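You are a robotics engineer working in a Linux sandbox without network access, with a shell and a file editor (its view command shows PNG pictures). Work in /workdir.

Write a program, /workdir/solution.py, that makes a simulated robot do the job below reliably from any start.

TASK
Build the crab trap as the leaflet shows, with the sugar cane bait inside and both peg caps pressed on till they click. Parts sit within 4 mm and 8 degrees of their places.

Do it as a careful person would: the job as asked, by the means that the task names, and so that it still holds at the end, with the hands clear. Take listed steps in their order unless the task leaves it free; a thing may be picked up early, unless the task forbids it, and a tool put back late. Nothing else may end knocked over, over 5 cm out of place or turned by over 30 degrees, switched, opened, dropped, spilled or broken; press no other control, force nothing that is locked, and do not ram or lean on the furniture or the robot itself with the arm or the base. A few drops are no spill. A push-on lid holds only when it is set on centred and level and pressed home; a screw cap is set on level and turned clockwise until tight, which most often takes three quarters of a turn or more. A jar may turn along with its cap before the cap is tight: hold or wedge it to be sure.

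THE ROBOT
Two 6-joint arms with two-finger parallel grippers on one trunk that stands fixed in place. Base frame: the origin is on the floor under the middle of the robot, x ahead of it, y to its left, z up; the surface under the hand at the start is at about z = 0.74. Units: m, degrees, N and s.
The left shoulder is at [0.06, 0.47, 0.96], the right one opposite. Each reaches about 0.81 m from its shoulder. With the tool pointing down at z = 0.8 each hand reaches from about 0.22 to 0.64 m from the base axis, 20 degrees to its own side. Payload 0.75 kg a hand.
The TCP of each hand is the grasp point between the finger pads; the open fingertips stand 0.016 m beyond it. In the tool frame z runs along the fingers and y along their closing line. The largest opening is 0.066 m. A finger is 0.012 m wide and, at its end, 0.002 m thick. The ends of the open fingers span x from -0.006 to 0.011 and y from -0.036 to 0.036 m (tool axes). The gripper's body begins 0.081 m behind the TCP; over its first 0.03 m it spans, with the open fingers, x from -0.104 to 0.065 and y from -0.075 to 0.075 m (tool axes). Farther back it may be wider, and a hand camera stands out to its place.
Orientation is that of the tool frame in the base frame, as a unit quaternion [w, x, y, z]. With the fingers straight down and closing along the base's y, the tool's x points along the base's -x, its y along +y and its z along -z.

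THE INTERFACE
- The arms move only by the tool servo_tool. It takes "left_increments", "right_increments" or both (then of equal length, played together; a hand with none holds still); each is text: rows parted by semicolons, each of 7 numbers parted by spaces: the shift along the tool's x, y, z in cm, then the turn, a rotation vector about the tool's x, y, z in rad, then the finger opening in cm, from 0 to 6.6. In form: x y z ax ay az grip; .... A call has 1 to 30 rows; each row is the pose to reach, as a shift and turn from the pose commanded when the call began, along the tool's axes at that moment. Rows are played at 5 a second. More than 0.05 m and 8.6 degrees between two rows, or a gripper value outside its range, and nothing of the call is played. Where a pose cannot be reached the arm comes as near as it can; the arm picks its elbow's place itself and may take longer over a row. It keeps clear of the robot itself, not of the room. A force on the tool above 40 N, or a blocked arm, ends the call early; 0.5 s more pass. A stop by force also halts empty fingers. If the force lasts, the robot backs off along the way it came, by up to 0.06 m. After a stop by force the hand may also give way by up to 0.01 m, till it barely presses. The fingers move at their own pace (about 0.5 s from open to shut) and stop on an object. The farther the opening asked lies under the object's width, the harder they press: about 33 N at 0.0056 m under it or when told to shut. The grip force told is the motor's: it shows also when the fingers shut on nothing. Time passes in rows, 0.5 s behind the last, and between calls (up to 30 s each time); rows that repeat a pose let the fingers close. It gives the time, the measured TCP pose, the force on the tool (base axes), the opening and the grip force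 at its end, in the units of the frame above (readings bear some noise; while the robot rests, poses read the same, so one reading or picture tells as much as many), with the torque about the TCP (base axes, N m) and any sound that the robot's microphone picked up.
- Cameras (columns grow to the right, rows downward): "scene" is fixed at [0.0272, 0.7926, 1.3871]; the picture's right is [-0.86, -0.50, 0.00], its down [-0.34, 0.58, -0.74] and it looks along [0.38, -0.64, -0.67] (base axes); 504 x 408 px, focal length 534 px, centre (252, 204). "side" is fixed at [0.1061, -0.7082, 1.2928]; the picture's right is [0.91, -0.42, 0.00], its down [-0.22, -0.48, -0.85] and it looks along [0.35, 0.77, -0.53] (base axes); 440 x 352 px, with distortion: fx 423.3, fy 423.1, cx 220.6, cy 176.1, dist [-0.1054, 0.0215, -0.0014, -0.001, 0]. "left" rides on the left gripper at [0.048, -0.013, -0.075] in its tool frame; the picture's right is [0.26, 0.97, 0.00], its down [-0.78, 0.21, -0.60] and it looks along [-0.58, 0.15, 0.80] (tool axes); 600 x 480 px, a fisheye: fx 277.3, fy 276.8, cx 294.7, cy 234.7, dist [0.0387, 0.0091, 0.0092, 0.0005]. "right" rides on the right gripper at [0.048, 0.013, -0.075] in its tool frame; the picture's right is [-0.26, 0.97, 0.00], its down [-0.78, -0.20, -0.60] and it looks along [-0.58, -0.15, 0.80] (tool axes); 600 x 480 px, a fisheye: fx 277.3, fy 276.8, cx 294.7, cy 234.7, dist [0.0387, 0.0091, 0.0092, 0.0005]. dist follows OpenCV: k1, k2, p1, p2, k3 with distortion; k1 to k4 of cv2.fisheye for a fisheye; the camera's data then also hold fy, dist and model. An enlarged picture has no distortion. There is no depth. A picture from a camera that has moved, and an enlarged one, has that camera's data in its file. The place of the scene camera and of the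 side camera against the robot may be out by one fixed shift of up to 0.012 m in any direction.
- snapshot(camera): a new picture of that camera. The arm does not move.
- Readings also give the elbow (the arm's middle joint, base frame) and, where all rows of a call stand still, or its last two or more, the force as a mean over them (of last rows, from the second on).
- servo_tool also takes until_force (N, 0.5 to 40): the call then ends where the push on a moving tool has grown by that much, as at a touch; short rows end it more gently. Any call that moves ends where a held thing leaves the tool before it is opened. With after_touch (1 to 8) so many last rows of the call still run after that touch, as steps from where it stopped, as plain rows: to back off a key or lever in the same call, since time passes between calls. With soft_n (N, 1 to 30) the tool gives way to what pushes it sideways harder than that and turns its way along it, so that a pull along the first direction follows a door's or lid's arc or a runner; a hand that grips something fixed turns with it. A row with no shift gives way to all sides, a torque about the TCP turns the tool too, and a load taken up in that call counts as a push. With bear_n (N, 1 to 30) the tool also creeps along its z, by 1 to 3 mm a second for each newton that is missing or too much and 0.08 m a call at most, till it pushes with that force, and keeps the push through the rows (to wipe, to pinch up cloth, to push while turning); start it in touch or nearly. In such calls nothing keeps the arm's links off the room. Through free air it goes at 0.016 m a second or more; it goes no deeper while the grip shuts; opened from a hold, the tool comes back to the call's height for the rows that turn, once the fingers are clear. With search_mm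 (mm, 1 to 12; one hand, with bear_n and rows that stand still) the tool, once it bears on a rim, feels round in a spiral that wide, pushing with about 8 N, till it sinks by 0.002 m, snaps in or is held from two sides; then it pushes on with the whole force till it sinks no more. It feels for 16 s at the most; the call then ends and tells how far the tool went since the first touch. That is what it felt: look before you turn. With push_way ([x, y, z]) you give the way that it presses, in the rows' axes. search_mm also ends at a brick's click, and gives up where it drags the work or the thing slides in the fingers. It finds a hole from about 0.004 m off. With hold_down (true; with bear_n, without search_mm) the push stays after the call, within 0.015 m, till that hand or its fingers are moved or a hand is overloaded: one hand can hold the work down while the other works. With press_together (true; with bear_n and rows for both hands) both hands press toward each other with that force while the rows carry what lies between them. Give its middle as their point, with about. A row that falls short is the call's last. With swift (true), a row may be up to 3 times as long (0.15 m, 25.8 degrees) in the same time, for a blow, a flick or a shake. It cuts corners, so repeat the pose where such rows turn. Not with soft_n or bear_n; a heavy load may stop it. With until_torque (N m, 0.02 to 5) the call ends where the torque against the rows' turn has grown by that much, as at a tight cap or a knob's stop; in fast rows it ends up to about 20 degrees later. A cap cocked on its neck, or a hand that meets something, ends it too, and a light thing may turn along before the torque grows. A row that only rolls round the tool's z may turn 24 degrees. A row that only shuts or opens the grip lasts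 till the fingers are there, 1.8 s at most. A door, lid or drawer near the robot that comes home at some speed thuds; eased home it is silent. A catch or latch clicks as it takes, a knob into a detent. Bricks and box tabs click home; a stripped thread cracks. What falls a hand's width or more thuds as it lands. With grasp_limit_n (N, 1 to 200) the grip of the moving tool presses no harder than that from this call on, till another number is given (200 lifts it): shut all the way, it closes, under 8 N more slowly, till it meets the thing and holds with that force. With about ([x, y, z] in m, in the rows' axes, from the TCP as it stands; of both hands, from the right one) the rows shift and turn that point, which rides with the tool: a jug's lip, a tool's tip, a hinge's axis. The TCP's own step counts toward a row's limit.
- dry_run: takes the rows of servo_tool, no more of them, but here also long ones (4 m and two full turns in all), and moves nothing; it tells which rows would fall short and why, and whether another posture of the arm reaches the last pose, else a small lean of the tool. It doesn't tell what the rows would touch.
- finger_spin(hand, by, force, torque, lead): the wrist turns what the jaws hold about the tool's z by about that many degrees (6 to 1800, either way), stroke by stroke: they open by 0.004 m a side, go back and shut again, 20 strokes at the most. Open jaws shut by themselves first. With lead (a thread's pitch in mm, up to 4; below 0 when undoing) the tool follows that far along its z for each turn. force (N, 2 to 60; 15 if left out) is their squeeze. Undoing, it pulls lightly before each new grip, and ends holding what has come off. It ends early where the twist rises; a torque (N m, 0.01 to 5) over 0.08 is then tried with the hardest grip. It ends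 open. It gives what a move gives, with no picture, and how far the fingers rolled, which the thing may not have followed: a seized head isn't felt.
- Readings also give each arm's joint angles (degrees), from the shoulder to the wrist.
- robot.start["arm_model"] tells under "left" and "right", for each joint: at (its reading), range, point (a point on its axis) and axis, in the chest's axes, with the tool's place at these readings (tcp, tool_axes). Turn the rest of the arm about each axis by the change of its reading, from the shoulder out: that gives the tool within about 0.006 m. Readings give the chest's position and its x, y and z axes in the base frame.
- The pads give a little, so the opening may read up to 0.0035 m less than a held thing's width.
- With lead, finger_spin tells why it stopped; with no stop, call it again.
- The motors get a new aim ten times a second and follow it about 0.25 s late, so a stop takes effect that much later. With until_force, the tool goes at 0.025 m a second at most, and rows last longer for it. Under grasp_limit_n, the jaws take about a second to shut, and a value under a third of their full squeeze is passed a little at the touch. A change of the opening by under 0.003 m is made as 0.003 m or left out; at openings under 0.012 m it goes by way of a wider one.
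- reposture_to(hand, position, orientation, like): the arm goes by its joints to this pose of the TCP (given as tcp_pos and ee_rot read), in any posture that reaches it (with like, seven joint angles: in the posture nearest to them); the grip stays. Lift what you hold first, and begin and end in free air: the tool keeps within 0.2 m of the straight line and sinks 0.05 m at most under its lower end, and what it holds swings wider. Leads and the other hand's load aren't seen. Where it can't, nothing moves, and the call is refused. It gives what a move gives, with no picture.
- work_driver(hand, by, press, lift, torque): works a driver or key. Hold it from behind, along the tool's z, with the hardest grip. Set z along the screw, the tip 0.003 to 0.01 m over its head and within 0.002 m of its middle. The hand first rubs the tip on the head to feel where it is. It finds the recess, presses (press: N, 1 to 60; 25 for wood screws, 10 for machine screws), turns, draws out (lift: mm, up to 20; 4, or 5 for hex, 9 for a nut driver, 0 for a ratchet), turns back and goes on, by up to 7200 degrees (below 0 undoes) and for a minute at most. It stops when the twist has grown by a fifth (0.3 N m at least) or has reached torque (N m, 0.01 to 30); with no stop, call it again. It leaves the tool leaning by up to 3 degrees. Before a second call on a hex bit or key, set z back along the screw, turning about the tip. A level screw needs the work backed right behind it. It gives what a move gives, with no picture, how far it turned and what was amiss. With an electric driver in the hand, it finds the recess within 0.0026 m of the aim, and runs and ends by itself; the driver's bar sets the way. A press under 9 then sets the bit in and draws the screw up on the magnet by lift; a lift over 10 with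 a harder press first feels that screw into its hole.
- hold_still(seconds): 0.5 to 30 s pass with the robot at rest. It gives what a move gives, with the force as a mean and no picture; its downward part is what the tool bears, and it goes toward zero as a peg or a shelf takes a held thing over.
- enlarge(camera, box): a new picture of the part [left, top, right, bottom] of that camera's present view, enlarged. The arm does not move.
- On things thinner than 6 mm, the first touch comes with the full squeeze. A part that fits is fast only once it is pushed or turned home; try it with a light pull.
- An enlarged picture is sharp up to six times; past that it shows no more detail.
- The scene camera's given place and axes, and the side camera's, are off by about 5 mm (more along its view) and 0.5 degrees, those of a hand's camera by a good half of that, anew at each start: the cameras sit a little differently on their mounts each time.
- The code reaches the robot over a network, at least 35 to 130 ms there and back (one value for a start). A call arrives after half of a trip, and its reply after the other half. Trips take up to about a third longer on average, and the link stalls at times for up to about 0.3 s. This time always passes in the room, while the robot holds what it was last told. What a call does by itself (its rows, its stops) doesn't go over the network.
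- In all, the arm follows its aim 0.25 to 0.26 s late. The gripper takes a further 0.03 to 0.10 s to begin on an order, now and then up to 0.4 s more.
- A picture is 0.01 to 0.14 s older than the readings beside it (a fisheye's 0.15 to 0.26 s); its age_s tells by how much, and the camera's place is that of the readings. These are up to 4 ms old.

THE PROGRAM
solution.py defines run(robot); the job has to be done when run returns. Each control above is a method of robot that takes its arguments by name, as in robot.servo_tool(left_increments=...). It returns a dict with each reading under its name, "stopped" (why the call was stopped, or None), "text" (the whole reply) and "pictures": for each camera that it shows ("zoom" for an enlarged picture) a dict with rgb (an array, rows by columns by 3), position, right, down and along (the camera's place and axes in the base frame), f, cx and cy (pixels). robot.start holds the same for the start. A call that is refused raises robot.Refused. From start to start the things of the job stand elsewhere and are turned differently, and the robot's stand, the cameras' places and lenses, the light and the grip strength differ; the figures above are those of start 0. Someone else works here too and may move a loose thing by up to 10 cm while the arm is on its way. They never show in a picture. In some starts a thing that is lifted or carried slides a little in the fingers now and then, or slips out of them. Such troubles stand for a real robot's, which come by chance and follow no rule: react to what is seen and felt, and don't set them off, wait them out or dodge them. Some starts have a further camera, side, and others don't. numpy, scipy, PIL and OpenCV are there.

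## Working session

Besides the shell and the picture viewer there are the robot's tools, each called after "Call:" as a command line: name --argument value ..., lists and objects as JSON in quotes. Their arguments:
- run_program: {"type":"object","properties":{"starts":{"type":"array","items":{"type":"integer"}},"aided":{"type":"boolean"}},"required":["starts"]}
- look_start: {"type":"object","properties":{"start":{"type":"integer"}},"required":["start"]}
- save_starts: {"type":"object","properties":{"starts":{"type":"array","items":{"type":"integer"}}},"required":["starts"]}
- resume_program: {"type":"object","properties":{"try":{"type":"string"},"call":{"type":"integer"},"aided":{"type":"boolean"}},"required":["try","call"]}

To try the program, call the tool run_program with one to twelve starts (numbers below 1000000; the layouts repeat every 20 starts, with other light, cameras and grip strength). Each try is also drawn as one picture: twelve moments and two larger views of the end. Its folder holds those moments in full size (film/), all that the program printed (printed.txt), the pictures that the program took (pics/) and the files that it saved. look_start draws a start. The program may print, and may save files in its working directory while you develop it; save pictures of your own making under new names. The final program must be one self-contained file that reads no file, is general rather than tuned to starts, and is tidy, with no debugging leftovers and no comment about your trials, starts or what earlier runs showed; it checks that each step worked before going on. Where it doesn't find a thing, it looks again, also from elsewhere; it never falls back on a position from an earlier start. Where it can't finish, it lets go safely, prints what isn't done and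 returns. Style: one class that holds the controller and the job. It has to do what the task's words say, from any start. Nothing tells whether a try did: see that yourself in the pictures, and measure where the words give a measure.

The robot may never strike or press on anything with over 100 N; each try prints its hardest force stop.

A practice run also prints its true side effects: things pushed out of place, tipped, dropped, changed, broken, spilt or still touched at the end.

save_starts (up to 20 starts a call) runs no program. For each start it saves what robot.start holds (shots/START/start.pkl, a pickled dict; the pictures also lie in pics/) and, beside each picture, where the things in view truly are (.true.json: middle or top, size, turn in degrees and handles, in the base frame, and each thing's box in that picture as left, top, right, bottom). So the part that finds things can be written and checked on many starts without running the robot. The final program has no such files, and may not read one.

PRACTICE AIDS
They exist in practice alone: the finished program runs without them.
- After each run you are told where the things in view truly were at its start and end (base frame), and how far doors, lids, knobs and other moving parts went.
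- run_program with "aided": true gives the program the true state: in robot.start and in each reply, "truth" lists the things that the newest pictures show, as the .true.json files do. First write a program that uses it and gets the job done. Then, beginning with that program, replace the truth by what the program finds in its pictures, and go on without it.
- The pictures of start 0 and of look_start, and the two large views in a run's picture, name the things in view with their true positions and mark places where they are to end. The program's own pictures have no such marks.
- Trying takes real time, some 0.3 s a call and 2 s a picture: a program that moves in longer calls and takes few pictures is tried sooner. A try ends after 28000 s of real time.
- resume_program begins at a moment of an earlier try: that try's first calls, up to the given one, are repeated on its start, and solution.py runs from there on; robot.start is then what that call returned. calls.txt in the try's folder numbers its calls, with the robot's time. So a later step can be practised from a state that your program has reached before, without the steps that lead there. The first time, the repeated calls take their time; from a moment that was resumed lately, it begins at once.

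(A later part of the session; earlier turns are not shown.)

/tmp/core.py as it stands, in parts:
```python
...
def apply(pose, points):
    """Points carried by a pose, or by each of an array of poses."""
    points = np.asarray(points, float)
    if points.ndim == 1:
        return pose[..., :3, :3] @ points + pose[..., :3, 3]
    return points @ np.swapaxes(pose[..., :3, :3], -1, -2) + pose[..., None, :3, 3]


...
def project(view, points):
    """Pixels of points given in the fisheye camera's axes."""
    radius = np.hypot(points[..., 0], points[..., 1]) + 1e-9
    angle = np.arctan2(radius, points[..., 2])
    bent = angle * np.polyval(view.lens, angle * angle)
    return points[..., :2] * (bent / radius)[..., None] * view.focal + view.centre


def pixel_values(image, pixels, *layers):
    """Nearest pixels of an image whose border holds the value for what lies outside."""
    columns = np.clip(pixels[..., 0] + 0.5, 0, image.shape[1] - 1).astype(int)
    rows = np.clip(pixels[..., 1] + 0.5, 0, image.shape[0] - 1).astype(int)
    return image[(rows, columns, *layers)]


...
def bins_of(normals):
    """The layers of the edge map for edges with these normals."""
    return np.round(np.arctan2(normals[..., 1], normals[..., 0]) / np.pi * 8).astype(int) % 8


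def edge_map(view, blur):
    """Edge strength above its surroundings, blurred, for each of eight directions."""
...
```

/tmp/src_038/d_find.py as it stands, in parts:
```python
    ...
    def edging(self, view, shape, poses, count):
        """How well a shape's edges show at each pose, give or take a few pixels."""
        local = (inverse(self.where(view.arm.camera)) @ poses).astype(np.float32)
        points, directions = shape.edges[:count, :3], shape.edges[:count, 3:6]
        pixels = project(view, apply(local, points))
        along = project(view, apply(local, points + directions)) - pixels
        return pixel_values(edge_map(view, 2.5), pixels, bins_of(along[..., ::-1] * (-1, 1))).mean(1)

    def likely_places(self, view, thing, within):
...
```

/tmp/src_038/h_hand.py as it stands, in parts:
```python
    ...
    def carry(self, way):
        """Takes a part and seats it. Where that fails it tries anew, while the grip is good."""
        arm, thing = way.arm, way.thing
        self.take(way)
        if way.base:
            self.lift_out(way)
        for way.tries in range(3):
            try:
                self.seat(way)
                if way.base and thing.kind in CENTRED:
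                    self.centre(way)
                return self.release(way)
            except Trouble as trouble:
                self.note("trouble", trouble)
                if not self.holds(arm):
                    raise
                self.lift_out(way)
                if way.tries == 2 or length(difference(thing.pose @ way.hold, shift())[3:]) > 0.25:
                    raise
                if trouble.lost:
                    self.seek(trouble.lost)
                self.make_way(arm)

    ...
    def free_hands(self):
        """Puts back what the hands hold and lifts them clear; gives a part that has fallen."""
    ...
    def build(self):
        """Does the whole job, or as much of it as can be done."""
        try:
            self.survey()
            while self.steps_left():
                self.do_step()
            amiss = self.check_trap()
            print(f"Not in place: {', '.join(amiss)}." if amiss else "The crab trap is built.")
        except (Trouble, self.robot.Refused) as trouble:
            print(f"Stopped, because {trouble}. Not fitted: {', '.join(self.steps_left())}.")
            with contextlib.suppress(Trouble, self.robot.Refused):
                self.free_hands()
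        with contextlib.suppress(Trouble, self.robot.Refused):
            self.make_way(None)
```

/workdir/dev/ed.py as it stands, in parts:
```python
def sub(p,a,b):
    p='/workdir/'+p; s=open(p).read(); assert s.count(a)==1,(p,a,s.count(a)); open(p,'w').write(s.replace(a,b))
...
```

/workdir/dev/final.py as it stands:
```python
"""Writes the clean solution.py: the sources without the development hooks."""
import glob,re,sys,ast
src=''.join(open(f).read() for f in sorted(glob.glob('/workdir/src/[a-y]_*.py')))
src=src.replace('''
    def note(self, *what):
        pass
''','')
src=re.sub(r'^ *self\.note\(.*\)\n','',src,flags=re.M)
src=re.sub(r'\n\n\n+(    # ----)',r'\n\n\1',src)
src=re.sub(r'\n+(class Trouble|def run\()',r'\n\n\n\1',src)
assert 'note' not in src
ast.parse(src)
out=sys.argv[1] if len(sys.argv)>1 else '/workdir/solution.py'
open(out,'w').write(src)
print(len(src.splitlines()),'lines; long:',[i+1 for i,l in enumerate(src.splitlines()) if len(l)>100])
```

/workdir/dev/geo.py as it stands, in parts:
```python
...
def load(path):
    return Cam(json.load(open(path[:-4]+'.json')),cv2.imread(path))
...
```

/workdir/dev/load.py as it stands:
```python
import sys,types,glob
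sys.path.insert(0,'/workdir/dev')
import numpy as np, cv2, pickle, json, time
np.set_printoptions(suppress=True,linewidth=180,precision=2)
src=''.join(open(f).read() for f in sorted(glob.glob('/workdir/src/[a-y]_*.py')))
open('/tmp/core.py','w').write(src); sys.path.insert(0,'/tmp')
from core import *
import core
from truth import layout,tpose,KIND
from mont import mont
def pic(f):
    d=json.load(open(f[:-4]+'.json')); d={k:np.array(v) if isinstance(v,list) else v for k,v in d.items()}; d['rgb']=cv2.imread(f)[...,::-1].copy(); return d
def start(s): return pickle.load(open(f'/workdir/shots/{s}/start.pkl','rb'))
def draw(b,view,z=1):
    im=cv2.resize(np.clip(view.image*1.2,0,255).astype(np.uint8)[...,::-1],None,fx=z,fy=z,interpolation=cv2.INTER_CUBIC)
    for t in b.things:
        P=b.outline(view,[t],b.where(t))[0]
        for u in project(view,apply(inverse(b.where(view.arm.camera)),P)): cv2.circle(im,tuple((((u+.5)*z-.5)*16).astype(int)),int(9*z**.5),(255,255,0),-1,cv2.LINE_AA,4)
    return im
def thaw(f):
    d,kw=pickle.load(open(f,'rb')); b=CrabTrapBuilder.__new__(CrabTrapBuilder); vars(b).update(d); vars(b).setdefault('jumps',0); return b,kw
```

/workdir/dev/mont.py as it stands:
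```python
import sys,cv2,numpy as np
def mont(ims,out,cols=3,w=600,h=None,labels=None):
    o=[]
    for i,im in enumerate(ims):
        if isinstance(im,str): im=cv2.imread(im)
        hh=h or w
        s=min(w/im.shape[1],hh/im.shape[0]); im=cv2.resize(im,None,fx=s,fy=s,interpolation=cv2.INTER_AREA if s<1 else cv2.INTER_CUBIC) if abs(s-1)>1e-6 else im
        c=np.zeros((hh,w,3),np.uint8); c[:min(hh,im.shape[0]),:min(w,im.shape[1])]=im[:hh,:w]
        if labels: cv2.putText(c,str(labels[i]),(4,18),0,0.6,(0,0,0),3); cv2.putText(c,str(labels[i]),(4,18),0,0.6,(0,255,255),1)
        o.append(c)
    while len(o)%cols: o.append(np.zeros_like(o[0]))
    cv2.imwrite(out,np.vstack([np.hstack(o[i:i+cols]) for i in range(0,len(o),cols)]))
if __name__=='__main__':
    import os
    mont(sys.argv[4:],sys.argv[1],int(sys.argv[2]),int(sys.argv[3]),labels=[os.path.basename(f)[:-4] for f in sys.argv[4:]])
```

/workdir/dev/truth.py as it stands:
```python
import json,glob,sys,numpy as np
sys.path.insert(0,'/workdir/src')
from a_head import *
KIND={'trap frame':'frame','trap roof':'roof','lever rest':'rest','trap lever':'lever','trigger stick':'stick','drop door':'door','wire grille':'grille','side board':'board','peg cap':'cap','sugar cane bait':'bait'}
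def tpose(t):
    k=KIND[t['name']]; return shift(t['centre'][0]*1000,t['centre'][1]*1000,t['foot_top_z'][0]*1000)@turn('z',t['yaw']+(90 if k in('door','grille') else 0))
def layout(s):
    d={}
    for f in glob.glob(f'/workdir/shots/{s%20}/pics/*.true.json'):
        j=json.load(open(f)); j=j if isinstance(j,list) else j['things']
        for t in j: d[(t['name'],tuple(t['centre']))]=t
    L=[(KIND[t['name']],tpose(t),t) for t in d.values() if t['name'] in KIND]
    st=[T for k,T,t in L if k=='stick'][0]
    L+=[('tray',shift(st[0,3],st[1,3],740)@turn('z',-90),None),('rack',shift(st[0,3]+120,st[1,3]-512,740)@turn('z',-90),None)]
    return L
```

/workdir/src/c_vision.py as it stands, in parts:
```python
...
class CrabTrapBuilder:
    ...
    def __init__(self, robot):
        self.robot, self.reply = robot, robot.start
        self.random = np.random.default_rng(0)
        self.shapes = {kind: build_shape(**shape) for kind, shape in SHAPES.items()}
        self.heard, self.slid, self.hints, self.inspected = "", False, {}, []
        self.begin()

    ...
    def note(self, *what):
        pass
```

```bash
cd /workdir; cat src/f_plan.py src/g_frame.py
```

```text
    # ---- Planning ----

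    @staticmethod
    def grips(thing):
        """Ways to hold a thing: poses of the tool in its axes, to take it and once it is lifted.

        A lying part is taken with the camera facing its top.
        """
        kind = thing.kind
        spins = range(0, 360, 90 if kind == "frame" else 15 if kind in ROUND else 180)
        tilts = range(-45, 46, 15 if kind in ROUND else 5)
        x, y, z, spin, tilt, lean = np.array([
            (*place, *angles) for place in GRIPS[kind][1]
            for angles in itertools.product(spins, tilts, LEANS.get(kind, (0,)))], float).T
        base, finger = turn("z", spin) @ DOWN, turn("y", tilt) @ shift(*-PAD)
        base[:, :3, 3] = np.c_[x, y, z]
        cost = ((tilt + 5) / 18) ** 2 + (lean / 5) ** 2
        if lies(thing.pose):
            cost[tilt > 0] = np.inf
        elif kind == "board":
            cost += ((tilt - x * np.cos(np.radians(spin)) - 58) / 35) ** 2
        elif kind != "frame":
            cost += (x / 20) ** 2 + 0.5 * (z != z[0])
        return SimpleNamespace(taking=base @ turn("x", lean) @ finger, holding=base @ finger,
                               tilt=tilt, cost=cost, width=GRIPS[kind][0], spins=ALIKE[kind])

    @staticmethod
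    def slanted_grip(thing):
        """The grip by which a part is turned from lying to standing, or back."""
        return shift(*GRIPS[thing.kind][1][0]) @ DOWN @ turn("y", -45) @ shift(*-PAD)

    def laying_grips(self, thing):
        """Yields ways to hold a lying or upturned part, which serve only to lay it elsewhere."""
        shape = thing.shape
        if thing.pose[2, 2] < -0.5:
            poses = turn("z", ALIKE[thing.kind]) @ shape.reversed @ self.slanted_grip(thing)
            yield SimpleNamespace(taking=poses, holding=[poses[0]] * len(poses), cost=0.0,
                                  width=shape.size[1])
            return
        for by_ends in range(1 + (thing.kind in ROUND)):
            spin, tilt = np.mgrid[90 * by_ends:360:180, -30:31:10].reshape(2, -1)
            poses = (inverse(shape.lying) @ shift(z=shape.size[0] / 2 + 1) @ turn("z", spin)
                     @ DOWN @ turn("y", tilt) @ shift(*-PAD))
            yield SimpleNamespace(taking=poses, holding=poses, cost=(tilt / 18) ** 2,
                                  width=shape.size[1 + by_ends])

    @staticmethod
    def strain(arm, poses, *lifts):
        """A cost for working at these poses and as much above them; infinite out of reach."""
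        poses = np.array([shift(z=lift) @ poses for lift in lifts])
        q = joint_angles(arm.hand, poses)
        cost = (np.maximum(45 - q[..., 2], 0) / 14) ** 2 + (q[..., 5] / 150) ** 2
        for setback in arm.setbacks:
            cost += 3 * np.exp(-(((poses - setback) / (0.7, 0.7, 0.7, 60)) ** 2).sum((-1, -2)))
        return np.where(reachable(q) & within_limits(q - arm.offsets, 5), cost, np.inf).max(0)

    @staticmethod
    def crowding(gaps, least=1.0):
        """A cost for working with so little room."""
        return np.where(gaps > least, 3 * np.exp(-np.maximum(gaps, 0) / 6), np.inf)

    def taking_costs(self, thing, grips, without=()):
        """For each arm, the cost of taking a thing by each grip where it now stands."""
        tools = self.where(thing) @ grips.taking
        balls, obstacles = hand_balls(grips.width + APPROACH), self.obstacles(thing, *without)
        costs = np.array([self.strain(arm, tools, 0, 28) + grips.cost for arm in self.arms])
        for arm, own in zip(self.arms, costs):
            some = np.isfinite(own)
            gaps = [self.room(arm, shift(z=lift) @ tools[some], balls, obstacles)
                    for lift in (0, 25)]
            gaps.append(clearance(tools[some], balls, self.solids([thing])) + 3)
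            own[some] += self.crowding(np.min(gaps, axis=0))
        return costs

    def ways(self, thing, grips, seats, built, without=()):
        """Every way to take a loose part and to hold it at one of the seats, the cheapest first.

        A part that lies or is hard to take may first be stood somewhere better.
        """
        kind, found = thing.kind, []
        direct = self.taking_costs(thing, grips, without)
        relay = kind in SMALL + ("lever",) and thing.relays < 8
        if relay and lies(thing.pose):
            direct[:], detour = np.inf, 9
        else:
            detour = 8 + direct.min() / 4 if relay else np.inf
        for arm, own in zip(self.arms, direct):
            costs = np.minimum(own, grips.cost + detour)
            order = np.argsort(costs)[:np.isfinite(costs).sum()]
            if len(grips.spins) > 2:
                order = order[np.unique(grips.tilt[order], return_index=True)[1]]
            for index, seat, spin in itertools.product(order[:120], seats, turn("z", grips.spins)):
                found.append(SimpleNamespace(
                    arm=arm, thing=thing, grip=grips.taking[index], hold=grips.holding[index],
                    width=grips.width, seat=seat @ spin, cost=costs[index],
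                    relay=costs[index] < own[index]))
        if found:
            tools = np.array([way.seat @ way.hold for way in found])
            room = self.crowding(clearance(tools, hand_balls(grips.width + 8), built))
            for way, tool, extra in zip(found, tools, room):
                way.tool = tool
                way.cost += extra + 0.7 * (kind == "board" and tool[0, 0] < 0)
        return sorted((way for way in found if np.isfinite(way.cost)), key=lambda way: way.cost)

    def fitting_costs(self, ways, lead, frames):
        """The whole cost of each way with the frame at each of these poses."""
        costs = np.full((len(frames), len(ways)), np.inf)
        for arm in self.arms:
            own = [i for i, way in enumerate(ways) if way.arm is arm]
            if own:
                tools = frames[:, None] @ np.array([ways[i].tool for i in own])
                costs[:, own] = self.strain(arm, tools, 0, lead) + [ways[i].cost for i in own]
        return costs

    def loose(self, kind):
        return [thing for thing in self.all(kind) if not thing.fitted]

    def free_seats(self, kind):
        taken = [thing.seat[:3, 3] for thing in self.all(kind) if thing.fitted]
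        return [seat for seat in SEATS[kind]
                if all(length(seat[:3, 3] - place) > 5 for place in taken)]

    def built(self):
        """The trap as obstacles in the frame's axes."""
        frame, *parts = self.trap()
        return [(shift(), frame.shape.bounds)] + [(part.pose, part.shape.bounds) for part in parts]

    def best_way(self, kind):
        """The best way to fit a part with the frame where it is, or None."""
        frame, lead, best = self.all("frame")[0], GATES[kind][0].rim + 12, []
        for thing in self.loose(kind):
            ways = self.ways(thing, self.grips(thing), self.free_seats(kind), self.built())
            costs = self.fitting_costs(ways, lead, frame.pose[None])[0]
            obstacles = self.obstacles(thing, *self.trap())
            for arm in self.arms:
                some = [i for i, way in enumerate(ways) if way.arm is arm and np.isfinite(costs[i])]
                if some:
                    tools = frame.pose @ np.array([ways[i].tool for i in some])
                    balls = hand_balls(ways[0].width + 8)
                    gaps = [self.room(arm, shift(z=lift) @ tools, balls, obstacles)
                            for lift in (0, lead / 2, lead + 10)]
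                    costs[some] += self.crowding(np.min(gaps, axis=0), 4.0)
            if ways:
                best.append(ways[costs.argmin()])
                vars(best[-1]).update(cost=costs.min(), base=frame, gates=GATES[kind])
        return self.cheapest(best)

    @staticmethod
    def cheapest(ways):
        return min((way for way in ways if np.isfinite(way.cost)),
                   key=lambda way: way.cost, default=None)

    def free_spots(self, thing, stance, route):
        """Poses on the bench where a part has room, off the frame's route, and their costs."""
        x, y, spin = np.array(list(itertools.product(
            range(*BENCH[:2], 15), range(BENCH[2] + OVERHANG + 35, BENCH[3], 15), SPOT_SPINS))).T
        spots = turn("z", spin)
        spots[:, :3, 3] = apply(level(self.all("tray")[0].pose, TABLE), np.c_[x, y, 0 * x])
        long, wide = abs(stance[:2, :3]) @ thing.shape.size / 2
        foot = np.linspace((-1, 0, 0), (1, 0, 0), 9) * (long - wide)
        gaps = self.bench_gaps(other for other in self.things if other is not thing)
        room = self.on_map(gaps, apply(spots, foot)).min(1) - wide
        if route is not None:
            room = np.minimum(room, self.frame_gap(route, spots[:, :3, 3]).min(0) - 25)
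        costs = 6 * np.exp(-room / 20) + length(spots[:, :2, 3] - thing.pose[:2, 3]) / 150
        return spots[room > 12] @ stance, costs[room > 12]

    def way_to_spot(self, thing, grips, stance, route, wanted):
        """The best way to put a part on a free spot, or None.

        Where wanted names arms and a grip, the spot suits taking the part again by these.
        """
        spots, costs = self.free_spots(thing, stance, route)
        obstacles, balls, found = self.obstacles(thing), hand_balls(grips.width + 16), []

        def handling(arm, grip, hand):
            tools = spots @ grip
            cost = self.strain(arm, tools, 0, 45)
            some = np.isfinite(cost + costs)
            cost[some] += self.crowding(self.room(arm, tools[some], hand, obstacles))
            return cost

        if wanted:
            roomy = np.vstack([hand_balls(50), BODY_BALLS + (0, 0, 0, 5)])
            later = np.min([handling(arm, wanted[1], roomy) for arm in wanted[0]], axis=0)
            if thing.kind in ROUND and not lies(stance):
                later = np.repeat(later.reshape(-1, len(SPOT_SPINS)).min(1), len(SPOT_SPINS))
            costs += np.minimum(later, 25)
        for arm, own in zip(self.arms, self.taking_costs(thing, grips)):
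            for index in np.argsort(own)[:min(8, np.isfinite(own).sum(), len(spots))]:
                totals = own[index] + costs + handling(arm, grips.holding[index], balls)
                found.append(SimpleNamespace(
                    arm=arm, thing=thing, grip=grips.taking[index], hold=grips.holding[index],
                    width=grips.width, seat=spots[totals.argmin()], cost=totals.min(),
                    base=None, gates=[OPEN_GATE]))
        return self.cheapest(found)

    def way_aside(self, thing, route=None, wanted=None):
        """The best way to stand a part on a free spot, else to lay it where it can be stood up."""
        way = self.way_to_spot(thing, self.grips(thing), shift(), route, wanted)
        if lies(thing.pose):
            wanted = (self.arms, self.slanted_grip(thing))
            for grips in self.laying_grips(thing):
                way = way or self.way_to_spot(thing, grips, thing.shape.lying, route, wanted)
        return way

    # ---- Sliding the frame within reach ----

    def bench_gaps(self, things):
        """A map of how far each place is from these things and from the bench's limits."""
        free = (self.heights(things) == 0).astype(np.uint8)
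        return cv2.distanceTransform(free, cv2.DIST_L2, 5) * MAP_CELL

    def outlook(self, steps, frames):
        """For each step, what it would cost with the frame at each of these poses."""
        built, used, filled, costs = self.built(), self.trap(), [], []
        for kind in steps:
            seat = next(seat for seat in self.free_seats(kind)
                        if not any(seat is other for other in filled))
            ways = sorted((way for thing in self.loose(kind) if thing not in used
                           for way in self.ways(thing, self.grips(thing), [seat], built, used)),
                          key=lambda way: way.cost)
            if ways:
                used.append(ways[0].thing)
                ways = [way for arm in self.arms
                        for way in self.varied(way for way in ways if way.arm is arm)]
                table = self.fitting_costs(ways, GATES[kind][0].rim + 28, frames)
                tools = frames @ np.array([way.tool for way in ways])[table.argmin(1)]
                gaps = clearance(tools, BODY_BALLS, self.surroundings()) - ROBOT_GUARD
                costs.append(table.min(1) + np.minimum(self.crowding(gaps, 10.0), 8))
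            else:
                costs.append(np.zeros(len(frames)))
            filled.append(seat)
            built.append((seat, self.shapes[kind].bounds))
        return np.array(costs)

    @staticmethod
    def varied(ways):
        """The cheapest of each group of ways that bring the wrist to about the same place."""
        groups = {}
        for way in ways:
            wrist = np.round(apply(way.tool, (0, 0, -WRIST_TO_TCP)) / 25)
            groups.setdefault((*wrist, round(heading(way.tool) / 60)), way)
        return list(groups.values())[:90]

    @staticmethod
    def frame_gap(poses, points):
        """How far points are from the frame's foot at each of these poses."""
        return length(np.maximum(abs(apply(inverse(poses), points)[..., :2]) - (125, 60), 0))

    def in_the_way(self, poses, thing, margin):
        """Whether the frame at each of these poses comes that near to a small part."""
        middle = apply(thing.pose, thing.shape.middle)
        radius = abs(thing.pose[:2, :3] * thing.shape.size).max() / 2
        return self.frame_gap(poses, middle) < radius + margin

    def frame_moves(self):
        """A grid of poses round the frame's, the room at each, and the best routes there.

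        Once it has its roof, the frame is heavy and has to be led by its tall end, like a cart.
        """
        frame, heavy = self.all("frame")[0], not self.loose("roof")
        steps = np.arange(-18, 19) * 12.0
        x, y, spin = np.meshgrid(steps, steps, np.arange(45) * 8.0, indexing="ij")
        poses = turn("z", heading(frame.pose) + spin.ravel())
        poses[:, :3, 3] = frame.pose[:3, 3] + np.c_[x.ravel(), y.ravel(), np.zeros(x.size)]
        index = np.arange(x.size).reshape(x.shape)
        start = index[18, 18, 0]
        loose = [thing for thing in self.things if thing is not frame and not thing.fitted]
        gaps = self.bench_gaps(thing for thing in loose if thing.kind not in SMALL)
        rim = np.unique(box_edges((-125, 125, -60, 60, 0, 0), 12.0)[0], axis=0)
        room = np.concatenate([self.on_map(gaps, apply(some, rim)).min(1)
                               for some in np.array_split(poses, 30)])
        free = room >= min(9, room[start])
        toll = 1 + 6 * np.exp(-room / 12) + 10 * sum(
            self.in_the_way(poses, thing, 20) for thing in loose if thing.kind in SMALL)
        links = []
        for step in itertools.product((-1, 0, 1), repeat=3):
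            pairs = np.array([index.ravel(), np.roll(index, step, (0, 1, 2)).ravel()])
            near = length(poses[pairs[0], :3, 3] - poses[pairs[1], :3, 3]) < 20
            pairs = pairs[:, near & free[pairs].all(0)]
            twist = heavy * self.leverage(*poses[pairs], SEATS["door"][0])
            links.append(np.c_[pairs.T, toll[pairs].mean(0) * length(step) * (1 + 3 * twist ** 2)])
        first, second, weight = np.vstack(links).T
        graph = csr_matrix((weight, (first.astype(int), second.astype(int))), (x.size,) * 2)
        effort, before = dijkstra(graph, indices=start, return_predecessors=True)
        goals = np.isfinite(effort) & (room > 14) & (np.indices(x.shape).sum(0).ravel() % 3 == 0)
        return poses, np.union1d(np.flatnonzero(goals), [start]), effort, before

    def frame_route(self, steps):
        """The route to the place for the frame that best suits the steps that are left."""
        frame = self.all("frame")[0]
        poses, goals, effort, before = self.frame_moves()
        costs = self.outlook(steps, poses[goals])
        total = np.minimum(costs[0], 60) + np.minimum(costs[1:], 22).sum(0)
        total += 0.12 * effort[goals] + 3 * (effort[goals] > 0)
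        for goal in goals[np.argsort(total)[:40]]:
            route = [goal]
            while before[route[0]] >= 0:
                route.insert(0, before[route[0]])
            frame.pose = poses[goal]
            way = self.best_way(steps[0])
            frame.pose = poses[route[0]]
            if way and (len(route) == 1 or self.best_drag(poses[route])):
                return poses[route]
        raise Trouble("there is no place for the frame within reach", self.loose(steps[0])[0])

    def best_drag(self, route):
        """The arm and grip that take the frame farthest along a route, and how many poses far."""
        frame = self.all("frame")[0]
        grips, obstacles, best = self.grips(frame), self.obstacles(*self.trap()), (np.inf, None)
        for arm, costs in zip(self.arms, self.taking_costs(frame, grips)):
            for index in np.argsort(costs)[:min(60, np.isfinite(costs).sum())]:
                tools = route @ grips.taking[index]
                along = self.strain(arm, tools, 0, 28)
                along += self.crowding(self.room(arm, tools, hand_balls(42), obstacles), 8.0)
                spin = joint_angles(arm.hand, tools)[:, 5]
                usable = np.isfinite(along) & (abs(np.diff(spin, prepend=spin[0])) < 90)
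                count = np.argmin(np.r_[usable, False])
                if count > 1:
                    twist = self.leverage(route[:count - 1], route[1:count], grips.taking[index])
                    cost = (costs[index] + 0.3 * along[:count].max() + 8 * (count < len(route))
                            - 2 * count + 5 * twist.mean())
                    if cost < best[0]:
                        best = (cost, (arm, grips.taking[index], count))
        return best[1]

    @staticmethod
    def leverage(starts, ends, grip):
        """How hard the bench's friction twists a grip on each step, as an arm in 100 mm."""
        steps = inverse(starts) @ ends
        x, y, spin = steps[:, 0, 3], steps[:, 1, 3], 75 * steps[:, 1, 0]
        twist = (75 * spin - grip[0, 3] * y + grip[1, 3] * x) / (length(np.c_[x, y, spin]) + 1e-9)
        return abs(twist) / 100

    def drag(self, arm, grip, route):
        """Takes the frame by a post and slides it along a route, with a look at every stretch.

        It lets go early where the post twists in the fingers, and gives the poses that are left.
        """
        frame = self.all("frame")[0]
        self.close_on(arm, frame, grip, GRIPS["frame"][0])
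        first = hold = inverse(frame.pose) @ self.where(arm.tool)
        lag = 4.0
        try:
            while len(route) > 1:
                tools = np.r_[frame.pose[None], route[1:3]] @ hold
                route, goal = route[len(tools) - 1:], tools[-1, :3, 3].copy()
                ahead = unit(goal - tools[-2, :3, 3])
                tools[-1, :3, 3] += lag * ahead
                self.follow(arm, self.paced(arm, self.angles(arm, tools), 7.0), rest=1)
                lag = np.clip(lag + 0.7 * ahead @ (goal - self.where(arm.tool)[:3, 3]), 0, 14)
                self.attach(frame, None, level(self.where(arm.tool) @ inverse(hold), TABLE),
                            (2, 2, 0.05, 0.02, 0.02, 4), self.where(arm.tool)[:3, 3])
                seen = self.look(arm, frame)[0]
                hold = inverse(frame.pose) @ self.where(arm.tool)
                hold[2, 3] = first[2, 3]
                self.note("dragged", arm, route[0], hold, first)
                if seen is False or self.astray(frame.pose, route[0]) > 28:
                    break
                if abs(heading(hold @ inverse(first))) > 9:
                    break
        finally:
            self.relax(arm)
            self.let_go(arm)
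            self.doubt(frame, (2, 2, 0, 0, 0, 2))
            self.withdraw(arm, 50)
        self.confirm(arm, frame)
        return len(route)

    @staticmethod
    def astray(pose, goal):
        """How far the frame's farthest corner is from where it should be."""
        foot = corners((-125, 125, -60, 60, 0, 0))
        return length(apply(pose, foot) - apply(goal, foot)).max()

    def slide_frame(self, steps):
        """Slides the frame to where the next step, and as many as may be, can be done."""
        frame, route = self.all("frame")[0], None
        for _ in range(12):
            if route is None or len(route) == 1 or self.astray(frame.pose, route[0]) > 20:
                route = self.frame_route(steps)
                self.note("route", len(route), route[-1][:2, 3], heading(route[-1]))
                if len(route) == 1:
                    return
            route[0] = frame.pose
            for thing in self.things:
                small = thing.kind in SMALL and not thing.fitted
                if small and self.in_the_way(route[1:], thing, 12).any():
                    self.set_aside(thing, route=route)
            choice = self.best_drag(route)
            if choice is None:
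                route = None
                continue
            arm, grip, count = choice
            route = route[count - self.drag(arm, grip, route[:count]):]
            arrived = len(route) == 1 and self.astray(frame.pose, route[0]) < 14
            if arrived and self.best_way(steps[0]):
                return
        raise Trouble("the frame does not come within reach")
```

```bash
cd /workdir; python3 - <<'E'
import sys; sys.path.insert(0,'dev')
from ed import sub
sub('src/d_find.py','''        along = project(view, apply(local, points + directions)) - pixels
        return pixel_values(edge_map(view, 2.5), pixels, bins_of(along[..., ::-1] * (-1, 1))).mean(1)
''','''        normals = (project(view, apply(local, points + directions)) - pixels)[..., ::-1] * (-1, 1)
        return pixel_values(edge_map(view, 2.5), pixels, bins_of(normals)).mean(1)
''')
sub('src/c_vision.py','''        self.robot, self.reply = robot, robot.start
''','''        self.robot, self.reply = robot, robot.start
        self.faults = (Trouble, robot.Refused, ValueError)
''')
sub('src/h_hand.py','''            except Trouble as trouble:
                self.note("trouble", trouble)
                lost = trouble.lost or lost
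''','''            except self.faults as trouble:
                self.note("trouble", trouble)
                lost = getattr(trouble, "lost", None) or lost
''')
sub('src/h_hand.py','''        except (Trouble, self.robot.Refused) as trouble:
''','''        except self.faults as trouble:
''')
sub('src/h_hand.py','''            with contextlib.suppress(Trouble, self.robot.Refused):
                self.free_hands()
        with contextlib.suppress(Trouble, self.robot.Refused):
''','''            with contextlib.suppress(*self.faults):
                self.free_hands()
        with contextlib.suppress(*self.faults):
''')
E
cat dev/harness.py
```

```text
# ======== development harness ========
import pickle, time, traceback
np.set_printoptions(suppress=True, linewidth=200, precision=2)
KIND={'trap frame':'frame','trap roof':'roof','lever rest':'rest','trap lever':'lever','trigger stick':'stick','drop door':'door','wire grille':'grille','side board':'board','peg cap':'cap','sugar cane bait':'bait'}
DEG=np.array([1,1,1,57.3,57.3,57.3])
def tpose(t):
    k=KIND[t['name']]; return shift(t['centre'][0]*1000,t['centre'][1]*1000,t['foot_top_z'][0]*1000)@turn('z',t['yaw']+(90 if k in('door','grille') else 0))
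def V(a,n=1): return '['+' '.join('%g'%(round(float(x),n)+0.) for x in np.ravel(a))+']'
class Spy:
    def __init__(s,r): s.r=r; s.start=r.start; s.n=0; s.Refused=r.Refused; s.log=[]; s.truth=r.start.get('truth'); s.seen={}; s.keep()
    def keep(s):
        for u in s.truth or []: s.seen[u['name'],tuple(np.round(u['centre'],2))]=u
    def __getattr__(s,name):
        def call(**kw):
            s.n+=1; out=getattr(s.r,name)(**kw)
            s.log.append((name,kw,{k:({c:{a:b for a,b in p.items() if a!='rgb'} for c,p in v.items()} if k=='pictures' else v) for k,v in out.items()}))
            if 'truth' in out and name=='snapshot': s.truth=out['truth']; s.keep()
            if out.get('heard') or out.get('stopped'): print('[%d] !'%s.n,name,out.get('heard') or '',out.get('stopped') or '',flush=True)
            return out
        return call
class Dev(CrabTrapBuilder):
    out=[]; verbose=False; dumps=[]
    def say(s,*a): print('[%d]'%s.robot.n,*a,flush=True)
    def true_of(s,t):
        c=apply(s.where(t),t.shape.middle); L=[u for u in s.robot.truth or [] if KIND.get(u['name'])==t.kind]
        if L: u=min(L,key=lambda u:length(np.array(u['centre'])*1000-c)); return np.array(u['centre'])*1000-c,u
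    def note(s,tag,*a):
        if tag in('fit','wider'):
            v,g,f=a; t=g[0]; name=('trap' if len(g)>1 else t.kind)
            if f and tag=='wider': s.out.append('(w %d %.2f/%.0f)'%(f.count,f.edges,f.surprise))
            elif f and (t.kind in('frame','fingers') or t in (v.arm.held,s.other(v.arm).held) or not s.convincing(f) or f.edges<.68 and t in s.sought): s.out.append('%s %d %.2f/%.1f/%.0f%s'%(name,f.count,f.edges,f.colour,f.surprise,'' if s.convincing(f) else '!!'))
            if f: s.fits.append((s.robot.n,tag,name,t is v.arm.held,f.count,f.edges,f.colour,f.surprise))
        elif tag=='look':
            v=a[0]; extra=''
            if v.arm.held or s.other(v.arm).held:
                t=v.arm.held or s.other(v.arm).held; extra='| slid '+V(difference(shift(*-PAD)@t.pose@inverse(s.hold0)@shift(*PAD),shift())[[0,2,4]]*(1,1,57.3))
                e=s.true_of(t); fe=s.true_of(s.all('frame')[0])
                if e and fe: extra+=' err '+V(s.all('frame')[0].pose[:3,:3].T@(e[0]-fe[0]))
            s.say('LOOK',v.arm.hand[0],' '.join(s.out),extra); s.out.clear()
            im=cv2.resize(np.clip(v.image*1.2,0,255).astype(np.uint8)[:450,:,::-1],None,fx=1.5,fy=1.5,interpolation=cv2.INTER_CUBIC)
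            for t in s.things:
                for u in project(v,apply(inverse(s.where(v.arm.camera)),s.outline(v,[t],s.where(t))[0])): cv2.circle(im,tuple((((u+.5)*1.5-.5)*16).astype(int)),10,(0,255,0) if t is v.arm.held else (255,255,0),-1,cv2.LINE_AA,4)
            cv2.imwrite('look_%04d.jpg'%s.robot.n,im)
            s.dumps.append(dict(n=s.robot.n,hand=v.arm.hand,cam=s.where(v.arm.camera),tool=s.where(v.arm.tool),width=v.arm.width,things=[(t.kind,s.where(t),t is v.arm.held) for t in s.things],truth=s.robot.truth))
        elif tag=='travel':
            if a[2]>10: s.freeze('travel',goal=s.lastgoal,hand=a[0].hand)
            if a[2]>4: s.say('  travel',a[0].hand,'try',a[1],'lack %.1f'%a[2],V(a[3]))
        elif tag=='spot':
            v,t,fits=a; s.out.append('<%s %s>'%(t.kind,' '.join('%.2f/%d%s'%(f.merit,f.count,'L'*int(f.pose[2,2]<.5)) for f in fits[:2]))) if fits else None
        elif tag=='survey':
            s.note('look',a[0]); s.say('SURVEY missing',s.missing())
            if not s.missing(): s.report()
        elif tag=='dragged':
            arm,goal,hold,first=a; fr=s.all('frame')[0]; e=s.true_of(fr)
            s.say('  dragged',V(fr.pose[:2,3],0),'%.0f'%heading(fr.pose),'astray %.0f'%s.astray(fr.pose,goal),'twist %.1f'%heading(hold@inverse(first)),V(hold[:2,3]-first[:2,3]),'F',V(s.reply[arm.hand+'_force'],0))
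        elif tag=='way':
            w=a[0]; s.say('WAY',w.thing.kind,w.arm.hand,'%.0f'%w.cost,'grip',V(w.grip[:3,3],0),V(w.grip[:3,2],2))
        elif tag=='trouble': s.say('TROUBLE',a[0]); s.freeze('trouble')
        elif tag=='rub':
            w,g,h,sw=a; s.say('  rub %.1f'%h,V(sw),'at',V(s.offset(w,g)-(0,0,g.rim)),'F',V(s.reply[w.arm.hand+'_force'],0))
        elif tag=='off':
            w=a[0]; s.say('  off',V(difference(inverse(s.where(w.base))@s.where(w.thing),w.seat)*DEG))
        elif tag=='placed':
            w=a[0]; e=s.true_of(w.thing); fe=s.true_of(s.all('frame')[0])
            s.say('PLACED',w.thing.kind,a[1],V(difference(w.thing.pose,w.seat)*DEG),'err '+V(e[0]-fe[0]) if e and fe else '','%.0fs'%s.reply['time'])
        elif tag=='press':
            w,f,b,dq=a; s.say('  press',f,'bend',V(b),'moved',V(dq),'F',V(s.reply[w.arm.hand+'_force'],0),V(s.offset(w,GATES['cap'][0])))
        elif tag=='final':
            s.say('FINAL',*['%s%s'%(p.kind,V(difference(p.pose,p.seat)*DEG)) for p in a[0] if abs(difference(p.pose,p.seat)*DEG).max()>2])
        elif tag=='took': s.say('took',V(a[0]*DEG))
        else: s.say(tag.upper(),*[V(x) if isinstance(x,np.ndarray) else '%.2f'%x if isinstance(x,float) else x for x in a])
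    def free_way(s,arm,goal,balls):
        s.lastgoal=goal; return super().free_way(arm,goal,balls)
    def freeze(s,tag,**kw):
        import sys,types
        m=sys.modules.setdefault('core',types.ModuleType('core')); m.Node=Node; Node.__module__='core'
        pickle.dump(({k:v for k,v in vars(s).items() if k not in('robot','reply')},kw),open('%s_%04d.pkl'%(tag,s.robot.n),'wb'))
    def prepare(s,steps):
        s.freeze('step',steps=list(steps)); return super().prepare(steps)
    fits=[]; sought=()
    def study(s,v,sought=(),afresh=()):
        s.sought=sought; return super().study(v,sought,afresh)
    def report(s):
        out=[]
        for t in s.things:
            c=apply(s.where(t),t.shape.middle); L=[u for u in s.robot.seen.values() if KIND.get(u['name'])==t.kind]
            if L:
                u=min(L,key=lambda u:length(np.array(u['centre'])*1000-c)); e=np.array(u['centre'])*1000-c
                dy=0 if t.kind in ROUND else (heading(tpose(u))-heading(t.pose)+180)%360-180
                if t.kind in PLATES+('rest',): dy=(dy+90)%180-90
                if length(e)>9 or abs(dy)>6 or (u['tilt']>45)!=(t.pose[2,2]<.5): out.append('%s %s %.0f tilt %d/%.0f'%(t.kind,V(e,0),dy,u['tilt'],np.degrees(np.arccos(t.pose[2,2]))))
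        s.say('FOUND',' | '.join(out) or 'all near truth')
    def attach(s,t,parent,pose,*a):
        if parent is not None and any(parent is m.tool for m in s.arms): s.hold0=pose.copy()
        super().attach(t,parent,pose,*a)
    def from_truth(s):
        st=s.robot.start
        for t in st['truth']:
            if t['name'] in KIND: s.doubt(s.new_thing(KIND[t['name']],tpose(t)),(3,3,.05,.02,.02,2))
        p=s.all('stick')[0].pose[:2,3]
        for k,d in(('tray',(0,0)),('rack',(120,-512))): s.doubt(s.new_thing(k,shift(*(p+d),740)@turn('z',-90)),(3,3,.05,.02,.02,1))
        for a in s.arms:
            v=s.view(a,st['pictures'][a.hand]); s.calibrate_mount(v); s.study(v)
def run(robot):
    pickle.dump({k:v for k,v in robot.start.items() if k!='pictures'},open('start.pkl','wb')); b=Dev(Spy(robot)); t0=time.process_time()
    try: main(b)
    except Exception: traceback.print_exc(file=__import__('sys').stdout)
    print('CPU %.0f'%(time.process_time()-t0))
    pickle.dump(b.robot.log,open('calls.pkl','wb')); pickle.dump(b.dumps,open('looks.pkl','wb')); pickle.dump(b.fits,open('fits.pkl','wb')); print('\n'*2500)
```

```bash
cd /workdir; sed -i "s/if k not in('robot','reply')/if k not in('robot','reply','faults')/" dev/harness.py; grep -n "def thaw" -A14 dev/*.py | head -40; python3 dev/final.py; cat > /tmp/t170.py <<'E'
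import pickle,json,numpy as np,runpy
from PIL import Image
m=runpy.run_path('/workdir/solution.py')
s=pickle.load(open('/workdir/runs/038_start170/start.pkl','rb'))
s['pictures']={}
for c in('left','right'):
    j=json.load(open(f'/workdir/runs/038_start170/pics/000_{c}.json')); j={k:(np.array(v) if isinstance(v,list) else v) for k,v in j.items()}
    j['rgb']=np.array(Image.open(f'/workdir/runs/038_start170/pics/000_{c}.png').convert('RGB')); s['pictures'][c]=j
class R:
    start=s
    class Refused(Exception): pass
b=m['CrabTrapBuilder'](R())
print([a.q for a in b.arms], np.isnan(b.covariance).any())
E
python3 /tmp/t170.py
```

```text
dev/load.py:20:def thaw(f):
dev/load.py-21-    d,kw=pickle.load(open(f,'rb')); b=CrabTrapBuilder.__new__(CrabTrapBuilder); vars(b).update(d); vars(b).setdefault('jumps',0); return b,kw
2382 lines; long: []
[array([-5.900e+01,  5.990e+01,  1.160e+01, -1.000e-01,  1.105e+02,
       -5.860e+01]), array([ 1.38865219e+01,  6.12526074e+00,  9.38799060e+01, -8.94510669e-02,
        8.10783229e+01,  1.36720471e+01])] False
```

```bash
cd /workdir; sed -i "s/vars(b).setdefault('jumps',0);/vars(b).setdefault('jumps',0); b.faults=(Trouble,ValueError);/" dev/load.py; cp -r src /tmp/src_039; cp solution.py /tmp/final_039.py
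```

```text
(no output)
```

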